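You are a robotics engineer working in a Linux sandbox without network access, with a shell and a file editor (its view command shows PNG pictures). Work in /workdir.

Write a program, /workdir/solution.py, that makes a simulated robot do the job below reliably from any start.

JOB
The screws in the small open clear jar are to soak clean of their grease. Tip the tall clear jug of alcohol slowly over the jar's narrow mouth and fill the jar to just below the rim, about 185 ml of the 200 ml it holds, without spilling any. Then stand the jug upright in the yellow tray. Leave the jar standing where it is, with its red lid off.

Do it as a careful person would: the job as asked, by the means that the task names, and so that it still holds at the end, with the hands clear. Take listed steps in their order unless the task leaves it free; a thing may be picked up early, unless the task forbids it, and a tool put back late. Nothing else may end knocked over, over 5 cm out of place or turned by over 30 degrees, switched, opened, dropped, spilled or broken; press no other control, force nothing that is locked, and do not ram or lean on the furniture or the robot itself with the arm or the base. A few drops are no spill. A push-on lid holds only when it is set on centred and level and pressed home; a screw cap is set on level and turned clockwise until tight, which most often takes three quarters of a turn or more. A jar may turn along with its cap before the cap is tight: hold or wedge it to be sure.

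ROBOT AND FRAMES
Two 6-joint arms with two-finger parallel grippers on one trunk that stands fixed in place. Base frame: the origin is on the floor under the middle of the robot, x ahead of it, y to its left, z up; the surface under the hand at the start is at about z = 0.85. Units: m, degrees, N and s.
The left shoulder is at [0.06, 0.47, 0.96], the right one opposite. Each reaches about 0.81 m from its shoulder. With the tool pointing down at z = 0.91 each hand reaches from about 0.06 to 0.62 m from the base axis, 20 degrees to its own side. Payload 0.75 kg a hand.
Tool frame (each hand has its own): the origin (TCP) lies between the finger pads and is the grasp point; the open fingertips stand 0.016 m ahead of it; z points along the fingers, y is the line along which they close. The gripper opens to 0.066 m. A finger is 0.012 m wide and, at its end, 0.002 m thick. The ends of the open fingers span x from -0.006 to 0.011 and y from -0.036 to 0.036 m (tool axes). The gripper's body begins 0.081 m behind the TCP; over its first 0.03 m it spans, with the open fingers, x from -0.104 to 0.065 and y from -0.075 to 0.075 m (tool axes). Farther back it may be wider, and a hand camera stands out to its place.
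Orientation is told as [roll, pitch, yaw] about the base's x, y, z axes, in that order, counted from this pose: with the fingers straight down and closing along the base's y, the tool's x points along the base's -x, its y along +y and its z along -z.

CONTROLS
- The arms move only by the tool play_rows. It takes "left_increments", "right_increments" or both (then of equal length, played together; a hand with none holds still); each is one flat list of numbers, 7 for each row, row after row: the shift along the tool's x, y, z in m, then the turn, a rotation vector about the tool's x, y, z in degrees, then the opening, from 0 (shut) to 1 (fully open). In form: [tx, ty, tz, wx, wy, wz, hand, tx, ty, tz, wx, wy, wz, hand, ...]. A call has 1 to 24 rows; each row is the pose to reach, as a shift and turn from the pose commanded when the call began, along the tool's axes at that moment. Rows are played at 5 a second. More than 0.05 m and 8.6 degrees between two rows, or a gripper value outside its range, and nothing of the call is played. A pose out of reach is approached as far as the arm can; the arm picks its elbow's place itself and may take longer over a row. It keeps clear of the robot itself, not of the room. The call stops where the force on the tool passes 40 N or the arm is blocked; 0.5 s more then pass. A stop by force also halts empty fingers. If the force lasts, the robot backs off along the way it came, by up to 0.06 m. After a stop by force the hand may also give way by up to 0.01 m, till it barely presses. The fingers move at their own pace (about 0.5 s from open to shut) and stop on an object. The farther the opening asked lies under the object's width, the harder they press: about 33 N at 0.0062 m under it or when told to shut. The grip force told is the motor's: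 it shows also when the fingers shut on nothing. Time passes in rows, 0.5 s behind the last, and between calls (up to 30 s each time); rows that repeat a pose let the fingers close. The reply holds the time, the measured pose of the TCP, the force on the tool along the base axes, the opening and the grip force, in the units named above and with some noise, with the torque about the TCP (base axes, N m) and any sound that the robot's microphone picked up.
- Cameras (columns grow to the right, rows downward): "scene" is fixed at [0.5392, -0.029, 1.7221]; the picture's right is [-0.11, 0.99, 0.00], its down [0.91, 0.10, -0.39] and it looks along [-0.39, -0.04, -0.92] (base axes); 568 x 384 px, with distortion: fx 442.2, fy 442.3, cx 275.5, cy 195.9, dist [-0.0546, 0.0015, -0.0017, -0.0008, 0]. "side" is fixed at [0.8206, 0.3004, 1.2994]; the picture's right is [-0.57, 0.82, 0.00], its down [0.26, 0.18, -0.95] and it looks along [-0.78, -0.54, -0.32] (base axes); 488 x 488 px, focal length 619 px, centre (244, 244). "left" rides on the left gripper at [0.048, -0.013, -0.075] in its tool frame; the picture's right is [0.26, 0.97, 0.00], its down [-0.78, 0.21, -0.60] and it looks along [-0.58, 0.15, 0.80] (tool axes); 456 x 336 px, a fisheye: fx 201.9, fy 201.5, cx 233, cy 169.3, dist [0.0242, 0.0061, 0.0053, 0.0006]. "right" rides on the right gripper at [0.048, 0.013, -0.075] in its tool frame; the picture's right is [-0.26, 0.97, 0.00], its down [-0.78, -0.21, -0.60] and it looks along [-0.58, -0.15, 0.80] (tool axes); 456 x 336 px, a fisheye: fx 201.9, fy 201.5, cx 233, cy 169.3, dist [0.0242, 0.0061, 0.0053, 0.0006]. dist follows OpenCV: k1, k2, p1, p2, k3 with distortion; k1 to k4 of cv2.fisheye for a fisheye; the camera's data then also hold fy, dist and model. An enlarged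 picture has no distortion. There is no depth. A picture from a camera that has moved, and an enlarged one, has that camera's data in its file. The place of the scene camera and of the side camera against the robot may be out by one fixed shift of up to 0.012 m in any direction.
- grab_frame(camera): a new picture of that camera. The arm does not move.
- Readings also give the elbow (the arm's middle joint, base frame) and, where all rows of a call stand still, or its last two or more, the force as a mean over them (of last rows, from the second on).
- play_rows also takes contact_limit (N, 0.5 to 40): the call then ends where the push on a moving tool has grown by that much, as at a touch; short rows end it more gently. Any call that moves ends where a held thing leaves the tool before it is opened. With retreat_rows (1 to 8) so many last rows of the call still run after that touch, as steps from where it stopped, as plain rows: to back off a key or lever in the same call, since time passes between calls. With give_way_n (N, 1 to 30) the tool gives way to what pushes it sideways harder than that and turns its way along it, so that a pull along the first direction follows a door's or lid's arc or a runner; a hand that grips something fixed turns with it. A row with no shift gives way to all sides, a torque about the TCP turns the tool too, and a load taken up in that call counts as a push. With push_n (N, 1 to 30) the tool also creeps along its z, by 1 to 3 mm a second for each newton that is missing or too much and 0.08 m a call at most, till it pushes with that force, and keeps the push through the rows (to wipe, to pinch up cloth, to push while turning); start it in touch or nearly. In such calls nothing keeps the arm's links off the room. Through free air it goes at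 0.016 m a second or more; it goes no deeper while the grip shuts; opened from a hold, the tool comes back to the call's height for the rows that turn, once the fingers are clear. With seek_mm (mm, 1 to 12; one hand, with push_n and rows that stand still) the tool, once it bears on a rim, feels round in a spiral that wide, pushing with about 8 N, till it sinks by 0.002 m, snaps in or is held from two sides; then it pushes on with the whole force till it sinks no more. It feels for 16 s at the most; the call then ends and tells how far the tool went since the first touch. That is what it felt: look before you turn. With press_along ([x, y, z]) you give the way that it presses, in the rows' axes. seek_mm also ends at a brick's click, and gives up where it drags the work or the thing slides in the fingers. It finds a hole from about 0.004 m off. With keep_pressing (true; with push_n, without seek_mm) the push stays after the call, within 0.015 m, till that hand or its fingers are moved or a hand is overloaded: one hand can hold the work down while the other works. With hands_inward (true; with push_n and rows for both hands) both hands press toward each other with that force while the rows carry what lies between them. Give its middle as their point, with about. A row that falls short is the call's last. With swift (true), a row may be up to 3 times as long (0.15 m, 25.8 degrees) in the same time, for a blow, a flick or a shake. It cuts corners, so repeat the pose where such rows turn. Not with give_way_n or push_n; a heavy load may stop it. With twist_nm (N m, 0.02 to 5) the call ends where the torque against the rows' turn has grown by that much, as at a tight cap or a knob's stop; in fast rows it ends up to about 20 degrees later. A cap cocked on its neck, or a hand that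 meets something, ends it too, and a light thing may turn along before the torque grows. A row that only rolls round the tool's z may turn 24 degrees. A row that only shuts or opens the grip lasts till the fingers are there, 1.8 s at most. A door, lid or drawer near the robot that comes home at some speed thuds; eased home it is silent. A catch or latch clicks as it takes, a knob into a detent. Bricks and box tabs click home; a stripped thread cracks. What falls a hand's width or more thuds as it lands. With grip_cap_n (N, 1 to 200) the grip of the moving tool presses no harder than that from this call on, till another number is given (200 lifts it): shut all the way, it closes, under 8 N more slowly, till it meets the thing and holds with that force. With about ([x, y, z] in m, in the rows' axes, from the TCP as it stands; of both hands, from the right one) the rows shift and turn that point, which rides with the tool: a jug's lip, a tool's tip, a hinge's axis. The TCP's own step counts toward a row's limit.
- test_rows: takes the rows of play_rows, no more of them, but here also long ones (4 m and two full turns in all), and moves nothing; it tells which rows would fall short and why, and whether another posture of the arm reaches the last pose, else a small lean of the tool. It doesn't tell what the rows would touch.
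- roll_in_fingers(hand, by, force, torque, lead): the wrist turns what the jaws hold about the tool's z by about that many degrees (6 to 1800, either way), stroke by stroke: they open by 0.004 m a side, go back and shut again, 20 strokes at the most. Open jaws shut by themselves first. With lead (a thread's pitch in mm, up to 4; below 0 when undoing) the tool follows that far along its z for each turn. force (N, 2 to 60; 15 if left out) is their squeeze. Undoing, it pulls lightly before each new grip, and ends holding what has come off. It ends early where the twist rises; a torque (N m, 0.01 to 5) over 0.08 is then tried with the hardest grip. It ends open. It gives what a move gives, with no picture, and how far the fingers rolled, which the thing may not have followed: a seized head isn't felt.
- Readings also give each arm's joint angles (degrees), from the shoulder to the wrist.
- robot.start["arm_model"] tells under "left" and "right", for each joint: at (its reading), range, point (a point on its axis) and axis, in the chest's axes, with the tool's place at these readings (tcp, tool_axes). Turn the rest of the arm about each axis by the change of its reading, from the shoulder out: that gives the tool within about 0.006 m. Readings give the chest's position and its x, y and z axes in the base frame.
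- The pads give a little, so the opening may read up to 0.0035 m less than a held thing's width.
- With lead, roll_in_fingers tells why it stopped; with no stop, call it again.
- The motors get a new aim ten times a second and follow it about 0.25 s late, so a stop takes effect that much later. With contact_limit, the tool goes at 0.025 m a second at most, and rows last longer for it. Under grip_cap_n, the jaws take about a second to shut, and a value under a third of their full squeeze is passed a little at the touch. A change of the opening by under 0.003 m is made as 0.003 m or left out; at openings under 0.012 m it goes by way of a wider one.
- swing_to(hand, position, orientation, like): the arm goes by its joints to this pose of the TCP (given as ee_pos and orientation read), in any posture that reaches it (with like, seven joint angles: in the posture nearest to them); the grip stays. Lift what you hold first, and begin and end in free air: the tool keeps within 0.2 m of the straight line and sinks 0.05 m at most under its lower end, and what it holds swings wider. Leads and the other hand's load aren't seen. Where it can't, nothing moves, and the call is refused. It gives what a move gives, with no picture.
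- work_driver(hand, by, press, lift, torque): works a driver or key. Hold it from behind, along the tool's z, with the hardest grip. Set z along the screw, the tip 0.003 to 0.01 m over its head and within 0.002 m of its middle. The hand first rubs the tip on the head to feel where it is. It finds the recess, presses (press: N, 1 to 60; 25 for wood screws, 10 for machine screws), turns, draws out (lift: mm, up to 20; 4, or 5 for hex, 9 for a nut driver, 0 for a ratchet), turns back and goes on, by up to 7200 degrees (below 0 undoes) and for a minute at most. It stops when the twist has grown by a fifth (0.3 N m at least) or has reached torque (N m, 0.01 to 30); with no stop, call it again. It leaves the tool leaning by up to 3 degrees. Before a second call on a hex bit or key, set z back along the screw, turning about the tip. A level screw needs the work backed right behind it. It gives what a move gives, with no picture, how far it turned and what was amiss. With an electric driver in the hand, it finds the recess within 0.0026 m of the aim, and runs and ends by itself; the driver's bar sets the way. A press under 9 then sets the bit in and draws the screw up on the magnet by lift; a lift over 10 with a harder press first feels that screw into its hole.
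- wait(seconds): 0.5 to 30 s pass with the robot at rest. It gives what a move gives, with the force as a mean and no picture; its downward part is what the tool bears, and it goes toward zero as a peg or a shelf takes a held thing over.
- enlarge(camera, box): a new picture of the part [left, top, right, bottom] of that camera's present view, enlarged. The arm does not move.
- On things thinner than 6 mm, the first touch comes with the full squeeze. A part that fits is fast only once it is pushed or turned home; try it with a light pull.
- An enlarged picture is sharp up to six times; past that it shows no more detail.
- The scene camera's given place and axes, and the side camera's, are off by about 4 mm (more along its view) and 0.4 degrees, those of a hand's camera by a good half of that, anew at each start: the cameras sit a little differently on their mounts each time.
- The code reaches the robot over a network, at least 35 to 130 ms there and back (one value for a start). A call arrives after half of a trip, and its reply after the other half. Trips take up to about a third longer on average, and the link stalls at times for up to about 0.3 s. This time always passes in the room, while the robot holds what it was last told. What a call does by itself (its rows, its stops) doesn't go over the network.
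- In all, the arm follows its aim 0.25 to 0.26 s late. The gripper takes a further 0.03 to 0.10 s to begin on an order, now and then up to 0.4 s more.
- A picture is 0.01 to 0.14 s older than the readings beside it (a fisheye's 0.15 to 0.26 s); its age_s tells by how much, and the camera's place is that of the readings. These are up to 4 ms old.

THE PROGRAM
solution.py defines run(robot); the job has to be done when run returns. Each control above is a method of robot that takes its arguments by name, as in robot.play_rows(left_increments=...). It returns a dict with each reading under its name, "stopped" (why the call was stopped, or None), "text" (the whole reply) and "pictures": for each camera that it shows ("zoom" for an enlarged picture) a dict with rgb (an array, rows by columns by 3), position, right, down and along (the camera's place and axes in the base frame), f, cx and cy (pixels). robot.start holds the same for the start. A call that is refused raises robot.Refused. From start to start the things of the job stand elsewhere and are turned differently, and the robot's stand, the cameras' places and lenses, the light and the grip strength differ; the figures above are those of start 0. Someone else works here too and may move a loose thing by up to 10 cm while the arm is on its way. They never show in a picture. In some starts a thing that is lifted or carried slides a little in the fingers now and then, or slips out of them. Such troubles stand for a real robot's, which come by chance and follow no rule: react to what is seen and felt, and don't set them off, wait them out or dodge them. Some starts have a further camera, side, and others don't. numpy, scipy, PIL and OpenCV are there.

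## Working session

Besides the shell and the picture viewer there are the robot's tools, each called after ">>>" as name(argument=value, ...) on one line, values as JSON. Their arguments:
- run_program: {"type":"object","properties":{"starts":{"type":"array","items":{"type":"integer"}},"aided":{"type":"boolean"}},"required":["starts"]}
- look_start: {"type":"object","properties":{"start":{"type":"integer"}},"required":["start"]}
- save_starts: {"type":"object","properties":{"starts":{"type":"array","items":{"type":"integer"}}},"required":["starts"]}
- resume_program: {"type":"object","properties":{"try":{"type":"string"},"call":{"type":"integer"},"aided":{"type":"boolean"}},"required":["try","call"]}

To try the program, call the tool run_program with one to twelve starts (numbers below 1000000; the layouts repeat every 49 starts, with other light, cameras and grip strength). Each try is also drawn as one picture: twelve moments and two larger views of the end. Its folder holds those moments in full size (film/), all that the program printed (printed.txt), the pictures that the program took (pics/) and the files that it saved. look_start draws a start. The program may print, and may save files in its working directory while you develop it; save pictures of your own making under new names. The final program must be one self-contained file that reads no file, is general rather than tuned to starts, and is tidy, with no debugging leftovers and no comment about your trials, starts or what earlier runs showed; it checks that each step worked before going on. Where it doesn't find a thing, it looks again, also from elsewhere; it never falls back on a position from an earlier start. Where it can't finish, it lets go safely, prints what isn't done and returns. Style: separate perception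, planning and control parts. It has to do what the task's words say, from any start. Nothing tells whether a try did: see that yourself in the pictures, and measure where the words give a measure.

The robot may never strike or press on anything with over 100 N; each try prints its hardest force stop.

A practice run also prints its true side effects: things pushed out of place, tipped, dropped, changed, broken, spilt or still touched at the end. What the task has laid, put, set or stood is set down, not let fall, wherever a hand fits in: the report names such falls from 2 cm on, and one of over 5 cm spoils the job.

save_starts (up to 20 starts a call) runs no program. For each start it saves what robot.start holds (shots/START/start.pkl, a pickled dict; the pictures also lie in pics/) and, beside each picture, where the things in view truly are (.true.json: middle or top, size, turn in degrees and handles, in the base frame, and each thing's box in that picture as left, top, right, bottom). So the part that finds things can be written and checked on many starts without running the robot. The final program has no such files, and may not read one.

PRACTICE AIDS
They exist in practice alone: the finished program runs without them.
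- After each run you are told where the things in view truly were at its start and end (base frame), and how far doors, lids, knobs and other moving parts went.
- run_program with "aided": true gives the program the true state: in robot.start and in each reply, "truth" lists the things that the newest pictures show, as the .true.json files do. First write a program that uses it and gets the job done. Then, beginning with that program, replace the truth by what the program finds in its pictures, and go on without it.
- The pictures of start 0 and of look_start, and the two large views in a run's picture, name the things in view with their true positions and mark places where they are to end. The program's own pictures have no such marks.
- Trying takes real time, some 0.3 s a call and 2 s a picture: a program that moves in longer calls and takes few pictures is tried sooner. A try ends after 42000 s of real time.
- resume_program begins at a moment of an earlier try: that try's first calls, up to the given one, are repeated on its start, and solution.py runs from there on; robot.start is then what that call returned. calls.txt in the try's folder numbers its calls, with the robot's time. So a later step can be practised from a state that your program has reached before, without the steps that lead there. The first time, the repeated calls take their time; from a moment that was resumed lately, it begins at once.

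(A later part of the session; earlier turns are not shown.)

```bash
cd /workdir; cat src/c_bench.py src/e_kinematics.py src/f_plan.py
```

```text
# ================================================================ perception: the bench as a whole

CELL = 0.0025
BENCH_X, BENCH_Y = np.arange(0.12, 0.72, CELL), np.arange(-0.62, 0.62, CELL)
BENCH_SHAPE = (len(BENCH_X), len(BENCH_Y))
BENCH_CELLS = mesh(BENCH_X, BENCH_Y, [0.0])


def from_above(view, image, z):
    """An image laid out on the level plane at height z over the bench."""
    return sample(image, view.project(BENCH_CELLS + z * UP).reshape(BENCH_SHAPE + (2,)))


def disc(radius, hole=-1.0):
    s = np.arange(-round(radius / CELL), round(radius / CELL) + 1) * CELL
    r = np.hypot(*np.meshgrid(s, s))
    return ((r <= radius) & (r >= hole)).astype(np.float32)


def mean_under(image, kernel):
    return cv2.filter2D(image, -1, kernel / np.abs(kernel).sum(), borderType=cv2.BORDER_CONSTANT)


def best_cells(scores, z, count):
    return BENCH_CELLS[distinct_best(scores, BENCH_CELLS, count, 0.05)] + z * UP


def tints_against_wood(view):
    """The picture's tints, less those of the bench top, which is what most of the bench shows."""
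    tints = view.tints()
    top = (from_above(view, view.lit(), TABLE_Z) > 0.99) & (BENCH_X[:, None] > 0.27)
    return tints - np.median(from_above(view, tints, TABLE_Z)[top], 0) if top.any() else tints


def jar_candidates(view):
    """Places where the picture shows something like a thin red ring at the jar's height."""
    z = TABLE_Z + RING_HEIGHT
    thin = cv2.morphologyEx(from_above(view, view.redness(), z), cv2.MORPH_TOPHAT, np.uint8(disc(0.006)))
    return best_cells(mean_under(np.tanh(thin / 0.06), disc(RING_R + 0.002, RING_R - 0.002)), z, 3)


def jug_candidates(view):
    """Places of the jug's rim where the picture shows a light grey patch as wide as its liquid."""
    yellow, blue = np.moveaxis(tints_against_wood(view), -1, 0)
    brightness = view.rgb.mean(-1)
    light = np.clip(4 * brightness / np.percentile(brightness, 75) - 1.8, 0, 1)
    grey = np.exp(-((blue - 0.8) / 0.45) ** 2 - (yellow / 0.12) ** 2) * light
    return best_cells(mean_under(from_above(view, np.float32(grey), TABLE_Z + 0.045), disc(0.034)),
                      TABLE_Z + JUG_HEIGHT, 5)


def tray_curves(eye, tray):
    """The tray's four sides: at the rim, or at the foot where a side faces the eye. Normals point outwards."""
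    points, tangents = [], []
    for out in heading(np.arange(0.0, 360, 90)):
        along = np.cross(out, UP)
        reach, length = np.abs(out[:2]) @ TRAY_HALF, np.abs(along[:2]) @ TRAY_HALF - 0.015
        facing = apply(inverse(tray), eye) @ out > reach + 0.02
        middle = (reach - 0.003) * out - TRAY_HEIGHT * UP if facing else reach * out
        points.append(middle + np.linspace(-length, length, 20)[:, None] * along)
        tangents.append(np.tile(along, (20, 1)))
    return apply(tray, np.concatenate(points)), np.concatenate(tangents) @ tray[:3, :3].T


def yellowness(view):
    """1 where the picture is as yellow as the tray, -1 where it is not, 0 where the robot is in the way."""
    return np.float32(np.tanh((tints_against_wood(view)[..., 0] - 0.07) / 0.04)) * view.lit()


def find_tray(view):
    """The tray's pose (origin in the middle of its rim), and the share of its outline that is seen."""
    yellow, z = yellowness(view), TABLE_Z + TRAY_HEIGHT
    layout = np.ascontiguousarray(from_above(view, yellow, z - 0.005)[::2, ::2])
    cells = BENCH_CELLS.reshape(BENCH_SHAPE + (3,))[::2, ::2] + z * UP
    s = np.arange(-28, 29) * 2 * CELL
    best = []
    for yaw in np.arange(0.0, 180, 6):
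        beyond = (np.abs(mesh(s, s, [0.0]) @ turn(UP, yaw))[:, :2] - TRAY_HALF).max(1).reshape(len(s), len(s))
        scores = mean_under(layout, np.float32(2.0 * (beyond < 0) - 1.0 * (beyond < 0.015)))
        best.append((scores.max(), yaw, cells.reshape(-1, 3)[scores.argmax()]))
    _, yaw, centre = max(best, key=lambda found: found[0])
    scale, lit = view.pixels_per_metre(centre), view.lit()

    def evidence(uv, normals):
        inner, outer = uv - 1.5 * normals, uv + 1.5 * normals
        step = np.maximum(sample(yellow, inner), 0) - np.maximum(sample(yellow, outer), 0)
        return np.clip(step, 0, 1) * (0.3 + 0.7 * sample(lit, outer)) * view.inside(uv, 3)

    tray, seen = fit_outline(view, pose(turn(UP, yaw), centre),
                             lambda T: tray_curves(view.position, T), evidence,
                             np.maximum(np.array([0.006, 0.003, 0.002]) * scale, 1.0), (0.004, 0.01, 0.05))
    return tray, float((seen > 0.25).mean())


def newly_yellow(before, now):
    """The area of the bench that has turned yellow between two pictures of a fixed camera."""
    old, new = (np.uint8(from_above(view, yellowness(view), TABLE_Z + 0.02) > 0.5) for view in (before, now))
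    return float((new > cv2.dilate(old, np.uint8(disc(0.008)))).sum() * CELL ** 2)


class Clutter:
    """How far each place on the bench lies from anything but bare bench top, the jug and the jar aside."""

    def __init__(self, view, jug, jar):
        yellow, blue = np.moveaxis(tints_against_wood(view), -1, 0)
        bare = np.float32((np.abs(yellow) < 0.075) & (np.abs(blue) < 0.5)) * view.lit()
        for outline in (apply(standing(jug), 1.1 * JUG_POINTS), apply(standing(jar), 1.1 * JAR_POINTS)):
            cv2.fillConvexPoly(bare, cv2.convexHull(np.int32(view.project(outline))), 1.0)
        bare = cv2.medianBlur(np.uint8(from_above(view, bare, TABLE_Z + 0.01) > 0.5), 7)
        self.distance = cv2.distanceTransform(np.pad(bare, 1), cv2.DIST_L2, 5)[1:-1, 1:-1] * CELL

    def room(self, points):
        cells = (points[..., :2] - [BENCH_X[0], BENCH_Y[0]]) / CELL + 0.5
        return sample(self.distance, cells[..., ::-1])


# ================================================================ planning: the arms

PARK_JOINTS = np.radians([0, -20, 90, 0, 110, 0])
PLAN_EASE = 10.0
MACHINES_X = 0.71

# Balls (x, y, z, radius) in the tool frame that together enclose a hand, and the radius of a forearm.
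HAND_BALLS = np.array([[0, 0.025, -0.005, 0.022], [0, -0.025, -0.005, 0.022], [0, 0.04, -0.05, 0.035],
                       [0, -0.04, -0.05, 0.035], [0, 0.045, -0.105, 0.04], [0, -0.045, -0.105, 0.04],
                       [0.055, 0, -0.085, 0.025], [-0.06, 0, -0.11, 0.035], [-0.11, 0, -0.125, 0.05],
                       [0, 0, -0.16, 0.05]])
FOREARM_R = 0.05
ARM_RADII = np.append(HAND_BALLS[:, 3], [FOREARM_R] * 4)


class Linkage:
    """Closed-form kinematics of one arm, for one pose or many.

    The joints, in radians, are waist, shoulder, elbow, forearm roll, wrist bend and wrist twist.
    """

    def __init__(self, start, name):
        model = start["arm_model"][name]
        points = np.array(model["point"])
        self.name, self.side = name, 1 if name == "left" else -1
        self.shoulder = np.array(start["chest position"]) + points[1]
        self.upper, self.fore = norm(points[3] - points[1]), norm(points[5] - points[3])
        self.hand = norm(np.array(model["tcp"]) - points[5])
        self.camera = np.array([0.048, -0.013 * self.side, -0.075])

    def wrist(self, T):
        return origin(T) - self.hand * axis_of(T)

    def waist(self, T):
        return azimuth(self.wrist(T) - self.shoulder)

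    @staticmethod
    def limbs(waist, shoulder, elbow):
        """The directions of the upper arm, the forearm and the elbow's axis."""
        out = heading(np.degrees(waist))
        upper, fore = (np.sin(a)[..., None] * out + np.cos(a)[..., None] * UP for a in (shoulder, shoulder + elbow))
        return upper, fore, np.cross(UP, out)

    def joints(self, T):
        d = self.wrist(T) - self.shoulder
        waist = np.arctan2(d[..., 1], d[..., 0])
        elbow = np.arccos(np.clip((dot(d, d) - self.upper ** 2 - self.fore ** 2) / (2 * self.upper * self.fore), -1, 1))
        shoulder = np.arccos(unit(d)[..., 2]) - np.arctan2(self.fore * np.sin(elbow),
                                                           self.upper + self.fore * np.cos(elbow))
        _, fore, across = self.limbs(waist, shoulder, elbow)
        y, z = T[..., :3, 1], axis_of(T)
        hinge = unit(np.cross(fore, z))
        return np.stack([waist, shoulder, elbow, np.arctan2(dot(np.cross(across, hinge), fore), dot(across, hinge)),
                         np.arccos(np.clip(dot(fore, z), -1, 1)),
                         np.arctan2(dot(np.cross(hinge, y), z), dot(hinge, y))], -1)

    def tool(self, q):
        upper, fore, across = self.limbs(q[..., 0], q[..., 1], q[..., 2])
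        roll, bend, twist = q[..., 3:4], q[..., 4:5], q[..., 5:6]
        hinge = np.cos(roll) * across + np.sin(roll) * np.cross(fore, across)
        z = np.cos(bend) * fore + np.sin(bend) * np.cross(hinge, fore)
        y = np.cos(twist) * hinge + np.sin(twist) * np.cross(z, hinge)
        return pose(np.stack([np.cross(y, z), y, z], -1),
                    self.shoulder + self.upper * upper + self.fore * fore + self.hand * z)

    def balls(self, T):
        """The centres of the balls that enclose hand and forearm; their radii are ARM_RADII."""
        q = self.joints(T)
        fore = self.limbs(q[..., 0], q[..., 1], q[..., 2])[1]
        back = np.linspace(0, 0.8, 4)[:, None] * self.fore
        return np.concatenate([apply(T, HAND_BALLS[:, :3]), self.wrist(T)[..., None, :] - back * fore[..., None, :]], -2)

    def ease(self, T):
        """How far a pose stays inside the arm's reach and short of the machines, in degrees or units of 2 mm."""
        waist, shoulder, elbow, roll, bend, twist = np.moveaxis(np.degrees(self.joints(T)), -1, 0)
        slack = self.upper + self.fore - 0.005 - norm(self.wrist(T) - self.shoulder)
        front = (apply(T, HAND_BALLS[:, :3])[..., 0] + HAND_BALLS[:, 3]).max(-1)
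        return np.min([500 * slack, 500 * (MACHINES_X + 0.02 - front), 150 - elbow, 2 * (69 - shoulder), shoulder + 50,
                       124 - bend, bend - 8, 160 - abs(roll), 165 - abs(twist), 130 - abs(waist)], 0)

    def by_joints(self, A, B, count=40):
        """The way from one pose to another with all joints moving evenly."""
        return self.tool(np.linspace(self.joints(A), self.joints(B), count))

    def drawn_back(self, T, degrees):
        """A pose raised by swinging the wrist up about the shoulder, which needs no more reach."""
        d = self.wrist(T) - self.shoulder
        return shifted(T, turn(np.cross(d, UP), degrees) @ d - d)


def ball_gap(a, radii_a, b, radii_b):
    """The least gap between two sets of balls."""
    return (norm(a[..., :, None, :] - b[..., None, :, :]) - radii_a[:, None] - radii_b).min((-1, -2))


# ================================================================ planning: holding and carrying the jug

YAWS = np.arange(-180.0, 180.0, 10.0)
LIFT, FINGERS_CLEAR = 0.05, 0.026
SAFE_FOOT_Z = TABLE_Z + JAR_HEIGHT + 0.022
JUG_BALLS, JUG_BALL_RADII = np.outer([-0.02, -0.06, -0.10], UP), np.full(3, 0.045)


def jug_pose(lip, yaw, tilt, up=UP):
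    """The jug with its lip at a point, tipped by tilt towards the direction yaw. Its x axis points at the lip."""
    R = turn_onto(UP, up) @ turn(UP, yaw) @ turn([0, 1, 0], tilt)
    return pose(R, lip - JUG_RIM_R * R[..., :, 0])


def lip_of(jug, up):
    """The lowest point of the tipped jug's rim."""
    return origin(jug) + JUG_RIM_R * unit(dot(axis_of(jug), up) * axis_of(jug) - up)


def facing(ring, jug):
    """The ring's pose, turned about its axis till x points the way the jug is tipped."""
    up = axis_of(ring)
    aside = unit(np.cross(up, axis_of(jug)))
    return pose(np.column_stack([np.cross(aside, up), aside, up]), origin(ring))


def lip_state(ring, jug):
    """How far the lip lies ahead of, beside and above the ring's centre, and the jug's tilt."""
    up = axis_of(ring)
    return np.append(apply(inverse(facing(ring, jug)), lip_of(jug, up)), angle_between(up, axis_of(jug)))


def ring_for(state, jug, up):
    """The ring's pose that puts the jug into a lip state, with its axis as near to up as that allows."""
    up = turn(np.cross(axis_of(jug), up), state[3]) @ axis_of(jug)
    ring = facing(standing(np.zeros(3), up), jug)
    return shifted(ring, lip_of(jug, up) - apply(ring, state[:3]))


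def jar_gap(jug, jar):
    """The gap between the jug and the jar whose ring is centred at jar."""
    p = apply(inverse(jug), JAR_POINTS + jar)
    beside = norm(p[..., :2]) - JUG_RIM_R - JUG_TAPER * p[..., 2]
    beyond = np.maximum(p[..., 2], -JUG_HEIGHT - p[..., 2])
    outside = np.hypot(np.maximum(beside, 0), np.maximum(beyond, 0))
    return (outside + np.minimum(np.maximum(beside, beyond), 0)).min(-1)


class Grip:
    """How an arm holds the jug: held is the jug's pose in the tool frame, up is the vertical as that arm reads it."""

    def __init__(self, links, held, up=UP):
        self.links, self.held, self.up = links, held, up

    @classmethod
    def pinch(cls, links, lean, surface=0.054, up=UP):
        """A pinch on the wall as deep as it stays dry, with the jug on the side that the hand's camera sees best.

        Leaning the fingers along the wall gains reach, but holds less steadily.
        """
        depth = float(np.clip(surface - 0.020, 0.018, 0.034 - 0.0003 * lean))
        x, y = links.side * np.array([0, 1.0, 0]), links.side * np.array([1.0, 0, 0])
        R = turn([0, 1, 0], -np.degrees(JUG_TAPER)) @ np.column_stack([x, y, -UP]) @ turn([0, 1, 0], -lean)
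        radius = JUG_RIM_R - JUG_WALL / 2 - JUG_TAPER * depth
        pads = 0.004 + 0.4 * depth * np.tan(np.radians(lean))
        return cls(links, inverse(pose(R, [-radius, 0, -depth] - pads * x)), up)

    def depth(self):
        """How far below the rim the fingers hold."""
        return float(-origin(inverse(self.held))[2])

    def tool(self, jug):
        return jug @ inverse(self.held)

    def balls(self, jug):
        """Centres and radii of balls that enclose the arm and the jug."""
        return (np.concatenate([self.links.balls(self.tool(jug)), apply(jug, JUG_BALLS)], -2),
                np.append(ARM_RADII, JUG_BALL_RADII))

    def stand(self, places):
        """For each place of its rim's centre, the standing jug's pose that this grip reaches best, and the ease."""
        places = np.atleast_2d(places)
        jugs = pose(turn_onto(UP, self.up) @ turn(UP, YAWS), places[:, None])
        tools = self.tool(jugs)
        ease = np.minimum(self.links.ease(tools), self.links.ease(shifted(tools, (self.depth() + FINGERS_CLEAR) * UP)))
        best = (np.minimum(ease, 25) - np.abs(self.links.joints(tools)[..., 5])).argmax(1)
        return jugs[np.arange(len(places)), best], ease[np.arange(len(places)), best]

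    def stance(self, jug):
        """The wrist's place with the jug's yaw, tilt and roll."""
        angles = Rotation.from_matrix(turn_onto(self.up, UP) @ jug[:3, :3]).as_euler("ZYX", degrees=True)
        return np.append(self.links.wrist(self.tool(jug)), angles)

    def jug_at(self, stances):
        R = Rotation.from_euler("ZYX", stances[..., 3:].reshape(-1, 3), degrees=True).as_matrix()
        R = turn_onto(UP, self.up) @ R.reshape(stances.shape[:-1] + (3, 3)) @ self.held[:3, :3].T
        return pose(R, stances[..., :3] + self.links.hand * R[..., :, 2]) @ self.held


def reaching_pinch(links, lean, surface, jug):
    """The pinch on a standing jug with the least lean, from a given one on, that is within reach; or None."""
    for more in (0, 4, 8, 12):
        grip = Grip.pinch(links, lean + more, surface)
        if links.ease(shifted(grip.tool(jug), np.outer([0, grip.depth() + FINGERS_CLEAR], UP))).min() > 2:
            return grip
    return None


def plan_carry(grip, start, goal, jar, other_arm, keep_high=True):
    """Tool poses that take the held jug between two poses clear of the bench, the jar and the other arm, or None.

    The way is the best of many cubic curves. With keep_high it stays, where it can, above the height of the jar,
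    which may have been moved.
    """
    a, b = grip.stance(start), grip.stance(goal)
    twists = np.degrees([grip.links.joints(grip.tool(jug))[5] for jug in (start, goal)])
    expected = wrapped(grip.links.waist(grip.tool(goal)) - grip.links.waist(grip.tool(start))) - twists[1] + twists[0]
    b[3] = a[3] + expected + wrapped(b[3] - a[3] - expected)

    random, count = np.random.default_rng(0), 300
    inner = a + np.sort(random.uniform(0, 1, (count, 2, 6)), 1) * (b - a)
    inner[..., :3] = np.linspace(a, b, 4)[1:3, :3] + random.uniform([-1, -1, -0.2], 1, (count, 2, 3)) * \
        np.linspace(0, 0.16, count)[:, None, None]
    inner[0] = np.linspace(a, b, 4)[1:3]
    controls = np.concatenate([np.tile(a, (count, 1, 1)), inner, np.tile(b, (count, 1, 1))], 1)

    def along(controls, samples):
        s = np.linspace(0, 1, samples)[:, None]
        return grip.jug_at(np.hstack([(1 - s) ** 3, 3 * s * (1 - s) ** 2, 3 * s * s * (1 - s), s ** 3]) @ controls)

    def short_of(values, wanted, slack):
        """By how much each way falls below what is wanted, or below what its ends allow."""
        return np.maximum(min(wanted, values[0, 0] - slack, values[0, -1] - slack) - values.min(1), 0)

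    jugs = along(controls, 25)
    foot = apply(jugs, JUG_POINTS)[..., 2].min(-1)
    faults = (short_of(grip.links.ease(grip.tool(jugs)), 4, 0.5) / 500 + short_of(foot, TABLE_Z + 0.045, 0.002) +
              short_of(jar_gap(jugs, jar), 0.03, 0.002) +
              short_of(ball_gap(*grip.balls(jugs), other_arm, ARM_RADII), 0.03, 0.005))
    steps = np.diff(origin(jugs), axis=1)
    cost = norm(steps).sum(1) + 2 * norm(np.diff(steps, axis=1)).sum(1) + 100 * faults
    if keep_high:
        cost += 40 * (norm(steps[..., :2]) * np.maximum(SAFE_FOOT_Z - foot[:, 1:], 0)).sum(1)
    best = cost.argmin()
    return grip.tool(along(controls[best], 80)) if faults[best] < 0.002 else None


# ================================================================ planning: the pour

STAGE_TILT, LAST_TILT = 28.0, 82.0
WALL_CLEARANCE = 0.003
AIM_AFTER_BRIM, AIM_AHEAD = [3.0, 9.0, 17.0], [0.006, 0.0, -0.006]


def pouring_pose(ring, yaw, tilt, brim, raised=0.0):
    """The jug at a tilt over the jar, its wall just clear of the jar's rim.

    brim is the tilt at which the liquid first reaches the lip. The first thin flow clings to the wall and runs
    back along it, a full flow leaps forward, so the lip starts beyond the mouth's middle and then draws back.
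    """
    up, tilt = axis_of(ring), np.asarray(tilt, float)
    ahead = np.interp(tilt - brim, AIM_AFTER_BRIM, AIM_AHEAD)
    slope = np.radians(90 - tilt) - JUG_TAPER
    height = RING_TO_MOUTH + (JAR_NECK_R + ahead) * np.tan(slope) + WALL_CLEARANCE / np.cos(slope) + raised
    lip = origin(ring) + ahead[..., None] * (heading(yaw) @ turn_onto(UP, up).T) + height[..., None] * up
    return jug_pose(lip, yaw, tilt, up)


def approach_pose(ring, yaw, brim):
    """The jug over the jar, not yet pouring, with room for what is not yet known precisely."""
    return pouring_pose(ring, yaw, brim - 9, brim, 0.022)


def stage_pose(grip, jar, yaw):
    """Where the slightly tipped jug waits: above the jar's height and as near to the jar as the arm reaches."""
    lip = jar - 0.03 * heading(yaw)
    lip[2] = SAFE_FOOT_Z + JUG_HEIGHT * np.cos(np.radians(STAGE_TILT))
    inwards = heading(azimuth(grip.links.shoulder - jar))
    jugs = jug_pose(lip + np.arange(0, 0.2, 0.01)[:, None] * inwards, yaw, STAGE_TILT, grip.up)
    return jugs[(grip.links.ease(grip.tool(jugs)) >= PLAN_EASE).argmax()]


def watching_poses(links, jar, yaw):
    """Tool poses, each with a cost, from which the other hand sees the jar's neck and the jug from the side.

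    The hand is upside down, so that its camera lies low, and looks through the gap between its open fingers.
    """
    bearing, distance, pitch = mesh([-130, -115, -100, -85, -70, -55, 55, 70, 85, 100, 115, 130],
                                    [0.23, 0.27, 0.31, 0.35, 0.39], [10, 18, 26]).T
    back = np.cos(np.radians(16)) * heading(yaw + bearing) + np.sin(np.radians(16)) * UP
    eyes = jar + 0.015 * UP + distance[:, None] * back
    sight = unit(jar + 0.015 * UP - 0.03 * heading(yaw) - eyes) @ turn(UP, -8 * links.side).T
    y = unit(np.cross(UP, sight))
    z = (turn(y, pitch) @ sight[:, :, None])[..., 0]
    R = np.stack([np.cross(y, z), y, z], -1)
    cost = 0.4 * ((np.abs(bearing) - 90) / 30) ** 2 + 4 * (distance - 0.23) + 0.015 * (pitch - 10)
    return pose(R, eyes - R @ links.camera), cost


def plan_watch(links, grip, jugs, jar, yaw):
    """The best pose for the watching hand while the jug goes through these poses, with its cost; or None."""
    poses, cost = watching_poses(links, jar, yaw)
    balls, radii = grip.balls(jugs)
    eyes = apply(poses, links.camera)
    sight = np.linspace(jar + 0.01 * UP, eyes, 12, axis=1)
    hand = len(HAND_BALLS)
    usable = ((links.ease(poses) >= PLAN_EASE) &
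              (ball_gap(links.balls(poses)[:, None], ARM_RADII, balls, radii).min(1) > 0.035) &
              (ball_gap(sight[:, None], np.zeros(12), balls[:, :hand], radii[:hand]).min(1) > 0.005))
    for i in sorted(np.flatnonzero(usable), key=lambda i: cost[i]):
        way = links.balls(links.by_joints(links.tool(PARK_JOINTS), poses[i], 14))
        if ball_gap(way, ARM_RADII, balls[0], radii).min() > 0.03 and (way[..., 2] - ARM_RADII).min() > TABLE_Z + 0.09:
            return poses[i], cost[i]
    return None


class PourPlan:
    def __init__(self, cost, yaw, stage, watch):
        self.cost, self.yaw, self.stage, self.watch = cost, yaw, stage, watch


def plan_pour(grip, watcher, jar, brim, room, least_ease=PLAN_EASE):
    """The best direction in which to pour with this grip, or None. room(points) tells how free the bench is."""
    ring = standing(jar, grip.up)
    tilts = np.linspace(brim - 3, LAST_TILT, 8)
    options = []
    for yaw in YAWS:
        jugs = np.concatenate([[approach_pose(ring, yaw, brim)], pouring_pose(ring, yaw, tilts, brim)])
        tools = grip.tool(jugs)
        ease = grip.links.ease(tools).min()
        if ease >= least_ease:
            wrist_rate = np.degrees(np.abs(np.diff(grip.links.joints(tools[1:]), axis=0)).max()) / (tilts[1] - tilts[0])
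            crowded = max(0.035 - room(apply(jugs[1], [JUG_FOOT_R, 0, -JUG_HEIGHT])), 0) / 0.035
            options.append((0.04 * max(22 - ease, 0) + 0.5 * max(wrist_rate - 1.3, 0) + 1.2 * crowded, yaw, jugs))
    best = None
    for cost, yaw, jugs in sorted(options, key=lambda option: option[0]):
        if best is None or cost < best.cost:
            stage = stage_pose(grip, jar, yaw)
            watch = plan_watch(watcher, grip, np.concatenate([[stage], jugs[::2]]), jar, yaw)
            if watch and (best is None or cost + watch[1] < best.cost):
                best = PourPlan(cost + watch[1], yaw, stage, watch[0])
    return best


# ================================================================ planning: which hand does what

LEAN_COSTS = {0: 0.0, 10: 0.25, 20: 0.8, 30: 1.8, 38: 3.5}
RELAY_COST = 1.3


class Bench:
    """Where things stand: the centres of the jug's rim and the jar's ring, the tray's pose and the clutter."""

    def __init__(self, jug, jar, tray, clutter, overview):
        self.jug, self.jar, self.tray, self.clutter, self.overview = jug, jar, tray, clutter, overview

    def in_tray(self, place, margin):
        """Whether the jug, standing at a place, keeps this far from the tray's sides."""
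        return bool((np.abs(apply(inverse(self.tray), place)[:2]) < TRAY_HALF - JUG_FOOT_R - margin).all())

    def free_spots(self):
        """Places (of the jug's rim) on bare bench top where the jug may be stood for a while, each with a cost."""
        spots = mesh(np.arange(0.32, 0.58, 0.015), np.arange(-0.45, 0.46, 0.015), [TABLE_Z + JUG_HEIGHT])
        room = np.minimum(self.clutter.room(spots), norm((spots - self.jar)[:, :2]) - JAR_BODY_R - 0.015)
        free = room > JUG_FOOT_R + 0.016
        return spots[free], 30 * np.maximum(0.072 - room[free], 0)


def tray_spots(tray):
    """Places (of the jug's rim) for the jug standing in the tray, each with a cost."""
    shifts = mesh(np.linspace(-0.04, 0.04, 9), [-0.01, 0, 0.01], [JUG_HEIGHT + TRAY_FLOOR - TRAY_HEIGHT])
    return apply(tray, shifts), 4 * np.abs(shifts[:, 0]) + 30 * np.abs(shifts[:, 1])


def best_stand(grip, spots, costs, least_ease=PLAN_EASE):
    """The jug's pose at the cheapest spot that the grip reaches, or None."""
    if not len(spots):
        return None
    jugs, ease = grip.stand(spots)
    costs = np.where(ease >= least_ease, costs + 0.02 * np.maximum(20 - ease, 0), np.inf)
    return jugs[costs.argmin()] if np.isfinite(costs.min()) else None


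class Leg:
    """One trip of the jug in one hand: whether it pours on the way, and whether it ends in the tray.

    If it does not, spot_costs tells how good each of the bench's free spots is for the legs that follow.
    """

    def __init__(self, cost, name, lean, pours, to_tray, spot_costs):
        self.cost, self.name, self.lean = cost, name, lean
        self.pours, self.to_tray, self.spot_costs = pours, to_tray, spot_costs


def plan_leg(linkages, bench, brim, filled):
    """The first leg of the cheapest way to finish the job, handing the jug over on the bench if need be; or None."""
    spots, spot_costs = bench.free_spots()
    places = np.vstack([bench.jug, spots])
    spot_costs = np.append(np.inf, spot_costs + RELAY_COST)
    in_tray, tray_costs = tray_spots(bench.tray)
    choices, reach, placing, pouring = [], [], [], []
    for links, other in (linkages, linkages[::-1]):
        for lean, lean_cost in LEAN_COSTS.items():
            grip = Grip.pinch(links, lean)
            choices.append((links.name, lean))
            reach.append(np.where(grip.stand(places)[1] >= PLAN_EASE, 0.0, np.inf))
            placing.append(np.where(grip.stand(in_tray)[1] >= PLAN_EASE, tray_costs, np.inf).min())
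            plan = None if filled else plan_pour(grip, other, bench.jar, brim, bench.clutter.room)
            pouring.append(plan.cost + 0.6 * lean_cost if plan else np.inf)
    reach, placing, pouring = np.array(reach), np.array(placing), np.array(pouring)
    taking = reach + 0.4 * np.array([LEAN_COSTS[lean] for _, lean in choices])[:, None]

    to_finish = spot_costs + (taking + placing[:, None]).min(0)
    ending = np.minimum(placing, (reach + to_finish).min(1))
    to_pour = spot_costs + (taking + (pouring + ending)[:, None]).min(0)
    legs = []
    for i, choice in enumerate(choices):
        to_tray = placing[i] <= ending[i]
        legs.append(Leg(taking[i, 0] + ending[i] + (0 if filled else pouring[i]), *choice, not filled, to_tray,
                        to_finish[1:]))
        if not filled:
            legs.append(Leg(taking[i, 0] + (reach[i] + to_pour).min(), *choice, False, False, to_pour[1:]))
    best = min(legs, key=lambda leg: leg.cost)
    return best if np.isfinite(best.cost) else None
```

```bash
cd /workdir; cat src/g_arm.py src/h_survey.py src/i_carry.py
```

```text
# ================================================================ control: one arm

TOOL_DOWN = np.diag([-1.0, 1.0, -1.0])
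ROWS_PER_SECOND, ROWS_PER_CALL = 5, 24
JOINT_PLAY = np.radians([0.2, 1.0, 0.4, 0.35, 0.35, 0.4])


class Setback(Exception):
    """A step did not work out; the job is taken up again from a fresh look at the bench."""


def eased(count):
    return 0.5 - 0.5 * np.cos(np.pi * np.arange(1, count + 1) / count)


def stretches(path, speed, rate):
    """Cuts a dense path into eased runs of rows, one for each call; speed and rate of turn are peak values."""
    distance, angle = separation(path[:-1], path[1:])
    times = np.append(0, np.cumsum(np.maximum(distance / speed, angle / rate) + 1e-9))
    rows = np.pi / 2 * ROWS_PER_SECOND * times[-1]
    calls = int(rows // ROWS_PER_CALL) + 1
    for call in range(calls):
        wanted = (call + eased(max(2, int(rows / calls) + 1))) / calls * times[-1]
        places = np.minimum(np.interp(wanted, times, np.arange(len(path))), len(path) - 1 - 1e-6)
        yield [blend(path[int(i)], path[int(i) + 1], [i % 1])[0] for i in places]


def take_picture(robot, camera):
    return View(robot.grab_frame(camera=camera)["pictures"][camera])


def enlarge(robot, camera, view, point, reach):
    """An enlarged picture of what lies round a point, for a camera that has not moved since it took view."""
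    return View(robot.enlarge(camera=camera, box=view.box_around(point, reach))["pictures"]["zoom"])


class Arm:
    """Moves one arm along tool poses, leading each joint by what its friction and load hold back."""

    def __init__(self, robot, name):
        self.robot, self.name = robot, name
        self.links = Linkage(robot.start, name)
        self.opening = 1.0
        self.take_reading(robot.start)
        self.mount = inverse(View(robot.start["pictures"][name]).pose()) @ self.pose
        self.command = self.pose
        self.sag = np.radians([0.0, -0.7, 0.0, 0.0, 0.0, 0.0])

    def take_reading(self, reply):
        R = Rotation.from_euler("xyz", reply[self.name + "_orientation"], degrees=True).as_matrix()
        self.pose = pose(R @ TOOL_DOWN, reply[self.name + "_ee_pos"])
        self.gap = reply[self.name + "_finger_gap"]

    def look(self):
        view = take_picture(self.robot, self.name)
        self.pose = view.pose() @ self.mount
        return view

    def play(self, commands):
        """Sends one command a row."""
        steps = inverse(self.command) @ np.array(commands)
        rows = np.column_stack([origin(steps), Rotation.from_matrix(steps[:, :3, :3]).as_rotvec(degrees=True),
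                                np.full(len(steps), self.opening)])
        try:
            reply = self.robot.play_rows(**{self.name + "_increments": rows.ravel().tolist()})
        except self.robot.Refused as refusal:
            raise Setback(f"a move of the {self.name} arm was refused ({refusal})") from None
        self.take_reading(reply)
        if reply["stopped"]:
            self.command = self.links.tool(self.links.joints(self.pose) + self.sag)
            raise Setback(f"the {self.name} arm was stopped ({reply['stopped']})")
        self.command = commands[-1]

    def lead(self, poses):
        """The commands under which the tool should pass through these poses, and each joint's last sense."""
        held = self.links.joints(self.pose)
        offset = self.links.joints(self.command) - held
        commands, sense = [], np.zeros(6)
        for wanted in self.links.joints(np.array(poses)):
            moving = np.abs(wanted - held) > np.radians(0.06)
            sense = np.where(moving, np.sign(wanted - held), sense)
            aim = np.where(sense != 0, self.sag + sense * JOINT_PLAY, offset)
            offset = offset + np.clip(aim - offset, -np.radians(1.3), np.radians(1.3))
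            held = np.where(moving, wanted, held)
            commands.append(self.links.tool(held + offset))
        return commands, sense

    def follow(self, poses, in_free_air=True):
        """Plays one pose a row; in free air, it learns each joint's sag from how far it trails its command."""
        before = self.links.joints(self.pose)
        commands, sense = self.lead(poses)
        self.play(commands)
        if in_free_air:
            now = self.links.joints(self.pose)
            lag = self.links.joints(self.command) - now
            slid = (np.abs(now - before) > np.radians(0.15)) & (sense != 0)
            self.sag = np.where(slid, lag - sense * JOINT_PLAY, np.clip(self.sag, lag - JOINT_PLAY, lag + JOINT_PLAY))

    def glide(self, path, speed, rate):
        for poses in stretches(path, speed, rate):
            self.follow(poses)

    def move(self, T, speed=0.08, rate=20.0):
        self.glide(np.array([self.pose, T]), speed, rate)

    def swing(self, T):
        self.glide(self.links.by_joints(self.pose, T), 0.17, 32.0)

    def park(self):
        parked = self.links.tool(PARK_JOINTS)
        if separation(self.pose, parked)[0] > 0.04:
            self.swing(parked)

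    def set_opening(self, *openings):
        for self.opening in openings:
            self.play([self.command] * 3)
# ================================================================ control: looking over the bench

JAR_FOUND, JUG_FOUND, TRAY_FOUND = 0.6, 0.5, 0.6
LOOKOUTS = np.radians([[-30, -10, 70, 0, 115, -30], [-60, 10, 50, 0, 115, -60]])


def find_jar(view, closer):
    """The centre of the jar's ring, or None. closer(point, reach) gives an enlarged picture."""
    fits = [fit_ring(view, standing(place), 0.008, *view.doubt()) for place in jar_candidates(view)]
    for ring, share in sorted(fits, key=lambda fit: -fit[1])[:2]:
        if share > 0.3:
            ring, share = fit_ring(closer(origin(ring), 0.06), ring, 0.006, *view.doubt())
            if share > JAR_FOUND:
                return view.at_height(origin(ring), TABLE_Z + RING_HEIGHT)
    return None


def find_jug(view, closer, hints):
    """The centre of the standing jug's rim, or None. hints are places where it was last stood."""
    fits = [fit_jug(view, standing(place), 0.025, *view.doubt()) for place in [*hints, *jug_candidates(view)]]
    for jug, quality in sorted(fits, key=lambda fit: -fit[1])[:3]:
        if quality > 0.3:
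            jug = standing(view.at_height(origin(jug), TABLE_Z + JUG_HEIGHT))
            jug, quality = fit_jug(closer(origin(jug) - 0.05 * UP, 0.09), jug, 0.012, *view.doubt())
            if quality > JUG_FOUND:
                return view.at_height(origin(jug), TABLE_Z + JUG_HEIGHT)
    return None


def viewpoints(robot, arms):
    """Names cameras one after another: the fixed ones, then those on the hands, each brought over the bench."""
    yield "scene"
    if "side" in robot.start["pictures"]:
        yield "side"
    for arm in arms:
        mirror = np.array([arm.links.side, 1, 1, 1, 1, arm.links.side])
        for joints in LOOKOUTS:
            arm.swing(arm.links.tool(joints * mirror))
            yield arm.name
        arm.park()


def survey(robot, arms, hints):
    """Finds the jug, the jar and the tray with the arms out of the way."""
    for arm in arms:
        arm.park()
    jug = jar = tray = overview = None
    for camera in viewpoints(robot, arms):
        view = take_picture(robot, camera)
        overview = overview or view

        def closer(point, reach):
            return enlarge(robot, camera, view, point, reach)

        jar = find_jar(view, closer) if jar is None else jar
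        jug = find_jug(view, closer, hints) if jug is None else jug
        if tray is None:
            tray, share = find_tray(view)
            tray = tray if share > TRAY_FOUND else None
        missing = [name for name, found in (("jug", jug), ("jar", jar), ("tray", tray)) if found is None]
        if not missing:
            for arm in arms:
                arm.park()
            return Bench(jug, jar, tray, Clutter(overview, jug, jar), overview)
    raise Setback("no camera shows the " + " or the ".join(missing))
# ================================================================ control: the jug in a hand

OPEN, HALF_SHUT, SHUT = 0.7, 0.3, 0.0
STANDING_FIT, HELD_FIT = 0.45, 0.36
MOST_SLIDE = 0.010


class Carrier:
    """One arm picking up, carrying and setting down the jug.

    An arm's readings are a little off, so it works in its own frame: offset takes the bench's places there.
    """

    def __init__(self, arm, other, bench):
        self.arm, self.other, self.bench = arm, other, bench
        self.grip, self.holding, self.round_wall = None, False, False
        self.offset, self.volume = np.zeros(3), None

    def jug(self):
        return self.arm.pose @ self.grip.held

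    def up_at(self, tool):
        """The vertical as the arm reads it near a tool pose: its errors turn with the waist."""
        return turn(UP, self.arm.links.waist(tool)) @ self.up_at_zero_waist

    def sight_standing(self, jug, reach, lean):
        view = self.arm.look()
        jug, quality = fit_jug(view, jug, reach, reach, lean)
        if quality < STANDING_FIT:
            raise Setback("the jug is not where it stood")
        return view, jug

    def reach_for(self, lean):
        """Brings the open fingers round the jug's wall, and measures how much the jug holds."""
        arm, links = self.arm, self.arm.links
        self.grip = Grip.pinch(links, lean)
        jug = self.grip.stand(self.bench.jug)[0][0]
        arm.opening = OPEN
        arm.swing(links.drawn_back(self.grip.tool(jug), 13))
        view, jug = self.sight_standing(jug, 0.035, 0.1)
        surfaces = [jug_surface(view, jug)]
        self.grip = reaching_pinch(links, lean, surfaces[0][0], jug)
        if self.grip is None:
            raise Setback("the jug is out of reach")
        arm.move(shifted(self.grip.tool(jug), (self.grip.depth() + FINGERS_CLEAR) * axis_of(jug)))
        view, jug = self.sight_standing(jug, 0.012, 0.05)
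        surfaces.append(jug_surface(view, jug))
        self.volume = jug_volume(max(surfaces, key=lambda surface: surface[1])[0])
        self.grip.up, self.offset = axis_of(jug), origin(jug) - self.bench.jug
        self.up_at_zero_waist = turn(UP, -links.waist(arm.pose)) @ axis_of(jug)
        return jug

    def pinch(self, jug):
        """Closes on the wall of the standing jug, from just above it or from round it."""
        self.round_wall, self.full_depth = True, self.grip.depth()
        for _ in range(3):
            self.arm.move(self.grip.tool(jug), 0.05)
            _, jug = self.sight_standing(jug, 0.006, 0.02)
            if separation(self.arm.pose, self.grip.tool(jug))[0] < 0.003:
                break
        self.stood = jug
        self.grip = Grip(self.arm.links, inverse(self.arm.pose) @ jug, self.grip.up)
        self.full_depth, self.quality = self.grip.depth(), 1.0
        self.arm.set_opening(HALF_SHUT, SHUT)
        self.holding = True
        self.check_hold()

    def pick_up(self, lean):
        self.pinch(self.reach_for(lean))
        for height in (0.5 * LIFT, LIFT):
            self.arm.move(shifted(self.arm.pose, (height - (origin(self.jug()) - origin(self.stood))[2]) * self.grip.up),
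                          0.04)
            self.check_hold()

    def track(self):
        """Takes note of how the jug sits in the fingers, and returns the picture that shows it."""
        view = self.arm.look()
        jug, quality = refine_jug(view, [self.jug()])
        if quality < self.quality - 0.05:
            jug, quality = search_held_jug(view, self.jug(), origin(self.arm.pose))
        if self.arm.gap < 0.001:
            self.holding = False
            raise Setback("the jug is no longer in the fingers")
        if quality > HELD_FIT:
            self.grip.held, self.quality = inverse(self.arm.pose) @ jug, quality
        return view

    def check_hold(self):
        view = self.track()
        if self.grip.depth() < self.full_depth - MOST_SLIDE:
            raise Setback("the jug has slid in the fingers")
        return view

    def carry(self, goal, keep_high=True, checked=True):
        """Takes the jug to a pose, looking at it after each stretch of the way."""
        path = plan_carry(self.grip, self.jug(), goal, self.bench.jar + self.offset,
                          self.other.links.balls(self.other.pose), keep_high)
        if path is None:
            raise Setback("there is no free way for the jug")
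        for poses in stretches(path, 0.11, 22.0):
            self.arm.follow(poses)
            self.check_hold() if checked else self.track()

    def standing_at(self, spots, costs):
        """The jug's pose, in this arm's frame, at the best of the bench's spots that it reaches."""
        jug = best_stand(self.grip, spots + self.offset, costs, 4.0)
        if jug is None:
            raise Setback("there is no place for the jug within reach")
        self.grip.up = self.up_at(self.grip.tool(jug))
        return pose(turn_onto(axis_of(jug), self.grip.up) @ jug[:3, :3], origin(jug))

    def to_spot(self, costs=None, checked=True):
        """Carries the jug over a free spot of the bench, by default a near one."""
        spots, crowding = self.bench.free_spots()
        if costs is None:
            costs = crowding + 5 * norm(spots + self.offset - origin(self.jug()))
        jug = self.standing_at(spots, costs)
        self.carry(shifted(jug, LIFT * UP), checked=checked)
        return jug

    def tray_moved(self):
        """Looks whether the tray has been moved, and takes its new place if that shows well enough."""
        view = take_picture(self.arm.robot, "scene")
        if newly_yellow(self.bench.overview, view) < 0.0008:
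            return False
        self.bench.overview = view
        self.bench.tray, share = find_tray(view)
        if share < 0.8:
            raise Setback("the tray is not where it stood")
        return True

    def to_tray(self):
        """Carries the jug over the tray."""
        self.tray_moved()
        for _ in range(3):
            jug = self.standing_at(*tray_spots(self.bench.tray))
            self.carry(shifted(jug, LIFT * UP))
            if not self.tray_moved():
                return jug
        raise Setback("the tray does not stay in its place")

    def set_down(self, jug):
        """Lowers the jug from above a standing pose till the arm trails because the jug stands, and lets go."""
        arm, up = self.arm, axis_of(jug)
        arm.move(self.grip.tool(shifted(jug, 0.02 * up)), 0.05)
        self.track()
        start = arm.pose
        for depth in np.arange(0.008, 0.075, 0.008):
            before, aim = arm.pose, shifted(start, -depth * up)
            arm.follow(blend(shifted(aim, 0.008 * up), aim, np.arange(1, 5) / 4), in_free_air=False)
            if (origin(arm.pose) - origin(aim)) @ up > 0.007 and (origin(before) - origin(arm.pose)) @ up < 0.003:
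                break
        else:
            raise Setback("the jug does not come to stand")
        place = origin(self.jug()) - self.offset
        self.let_go()
        return place

    def let_go(self):
        """Opens the fingers and draws them up out of the jug."""
        arm = self.arm
        arm.set_opening(0.15, OPEN)
        self.holding = False
        arm.move(shifted(arm.pose, (self.full_depth + FINGERS_CLEAR) * self.grip.up), 0.05)
        self.round_wall = False
        arm.move(arm.links.drawn_back(arm.pose, 8), 0.12)
```

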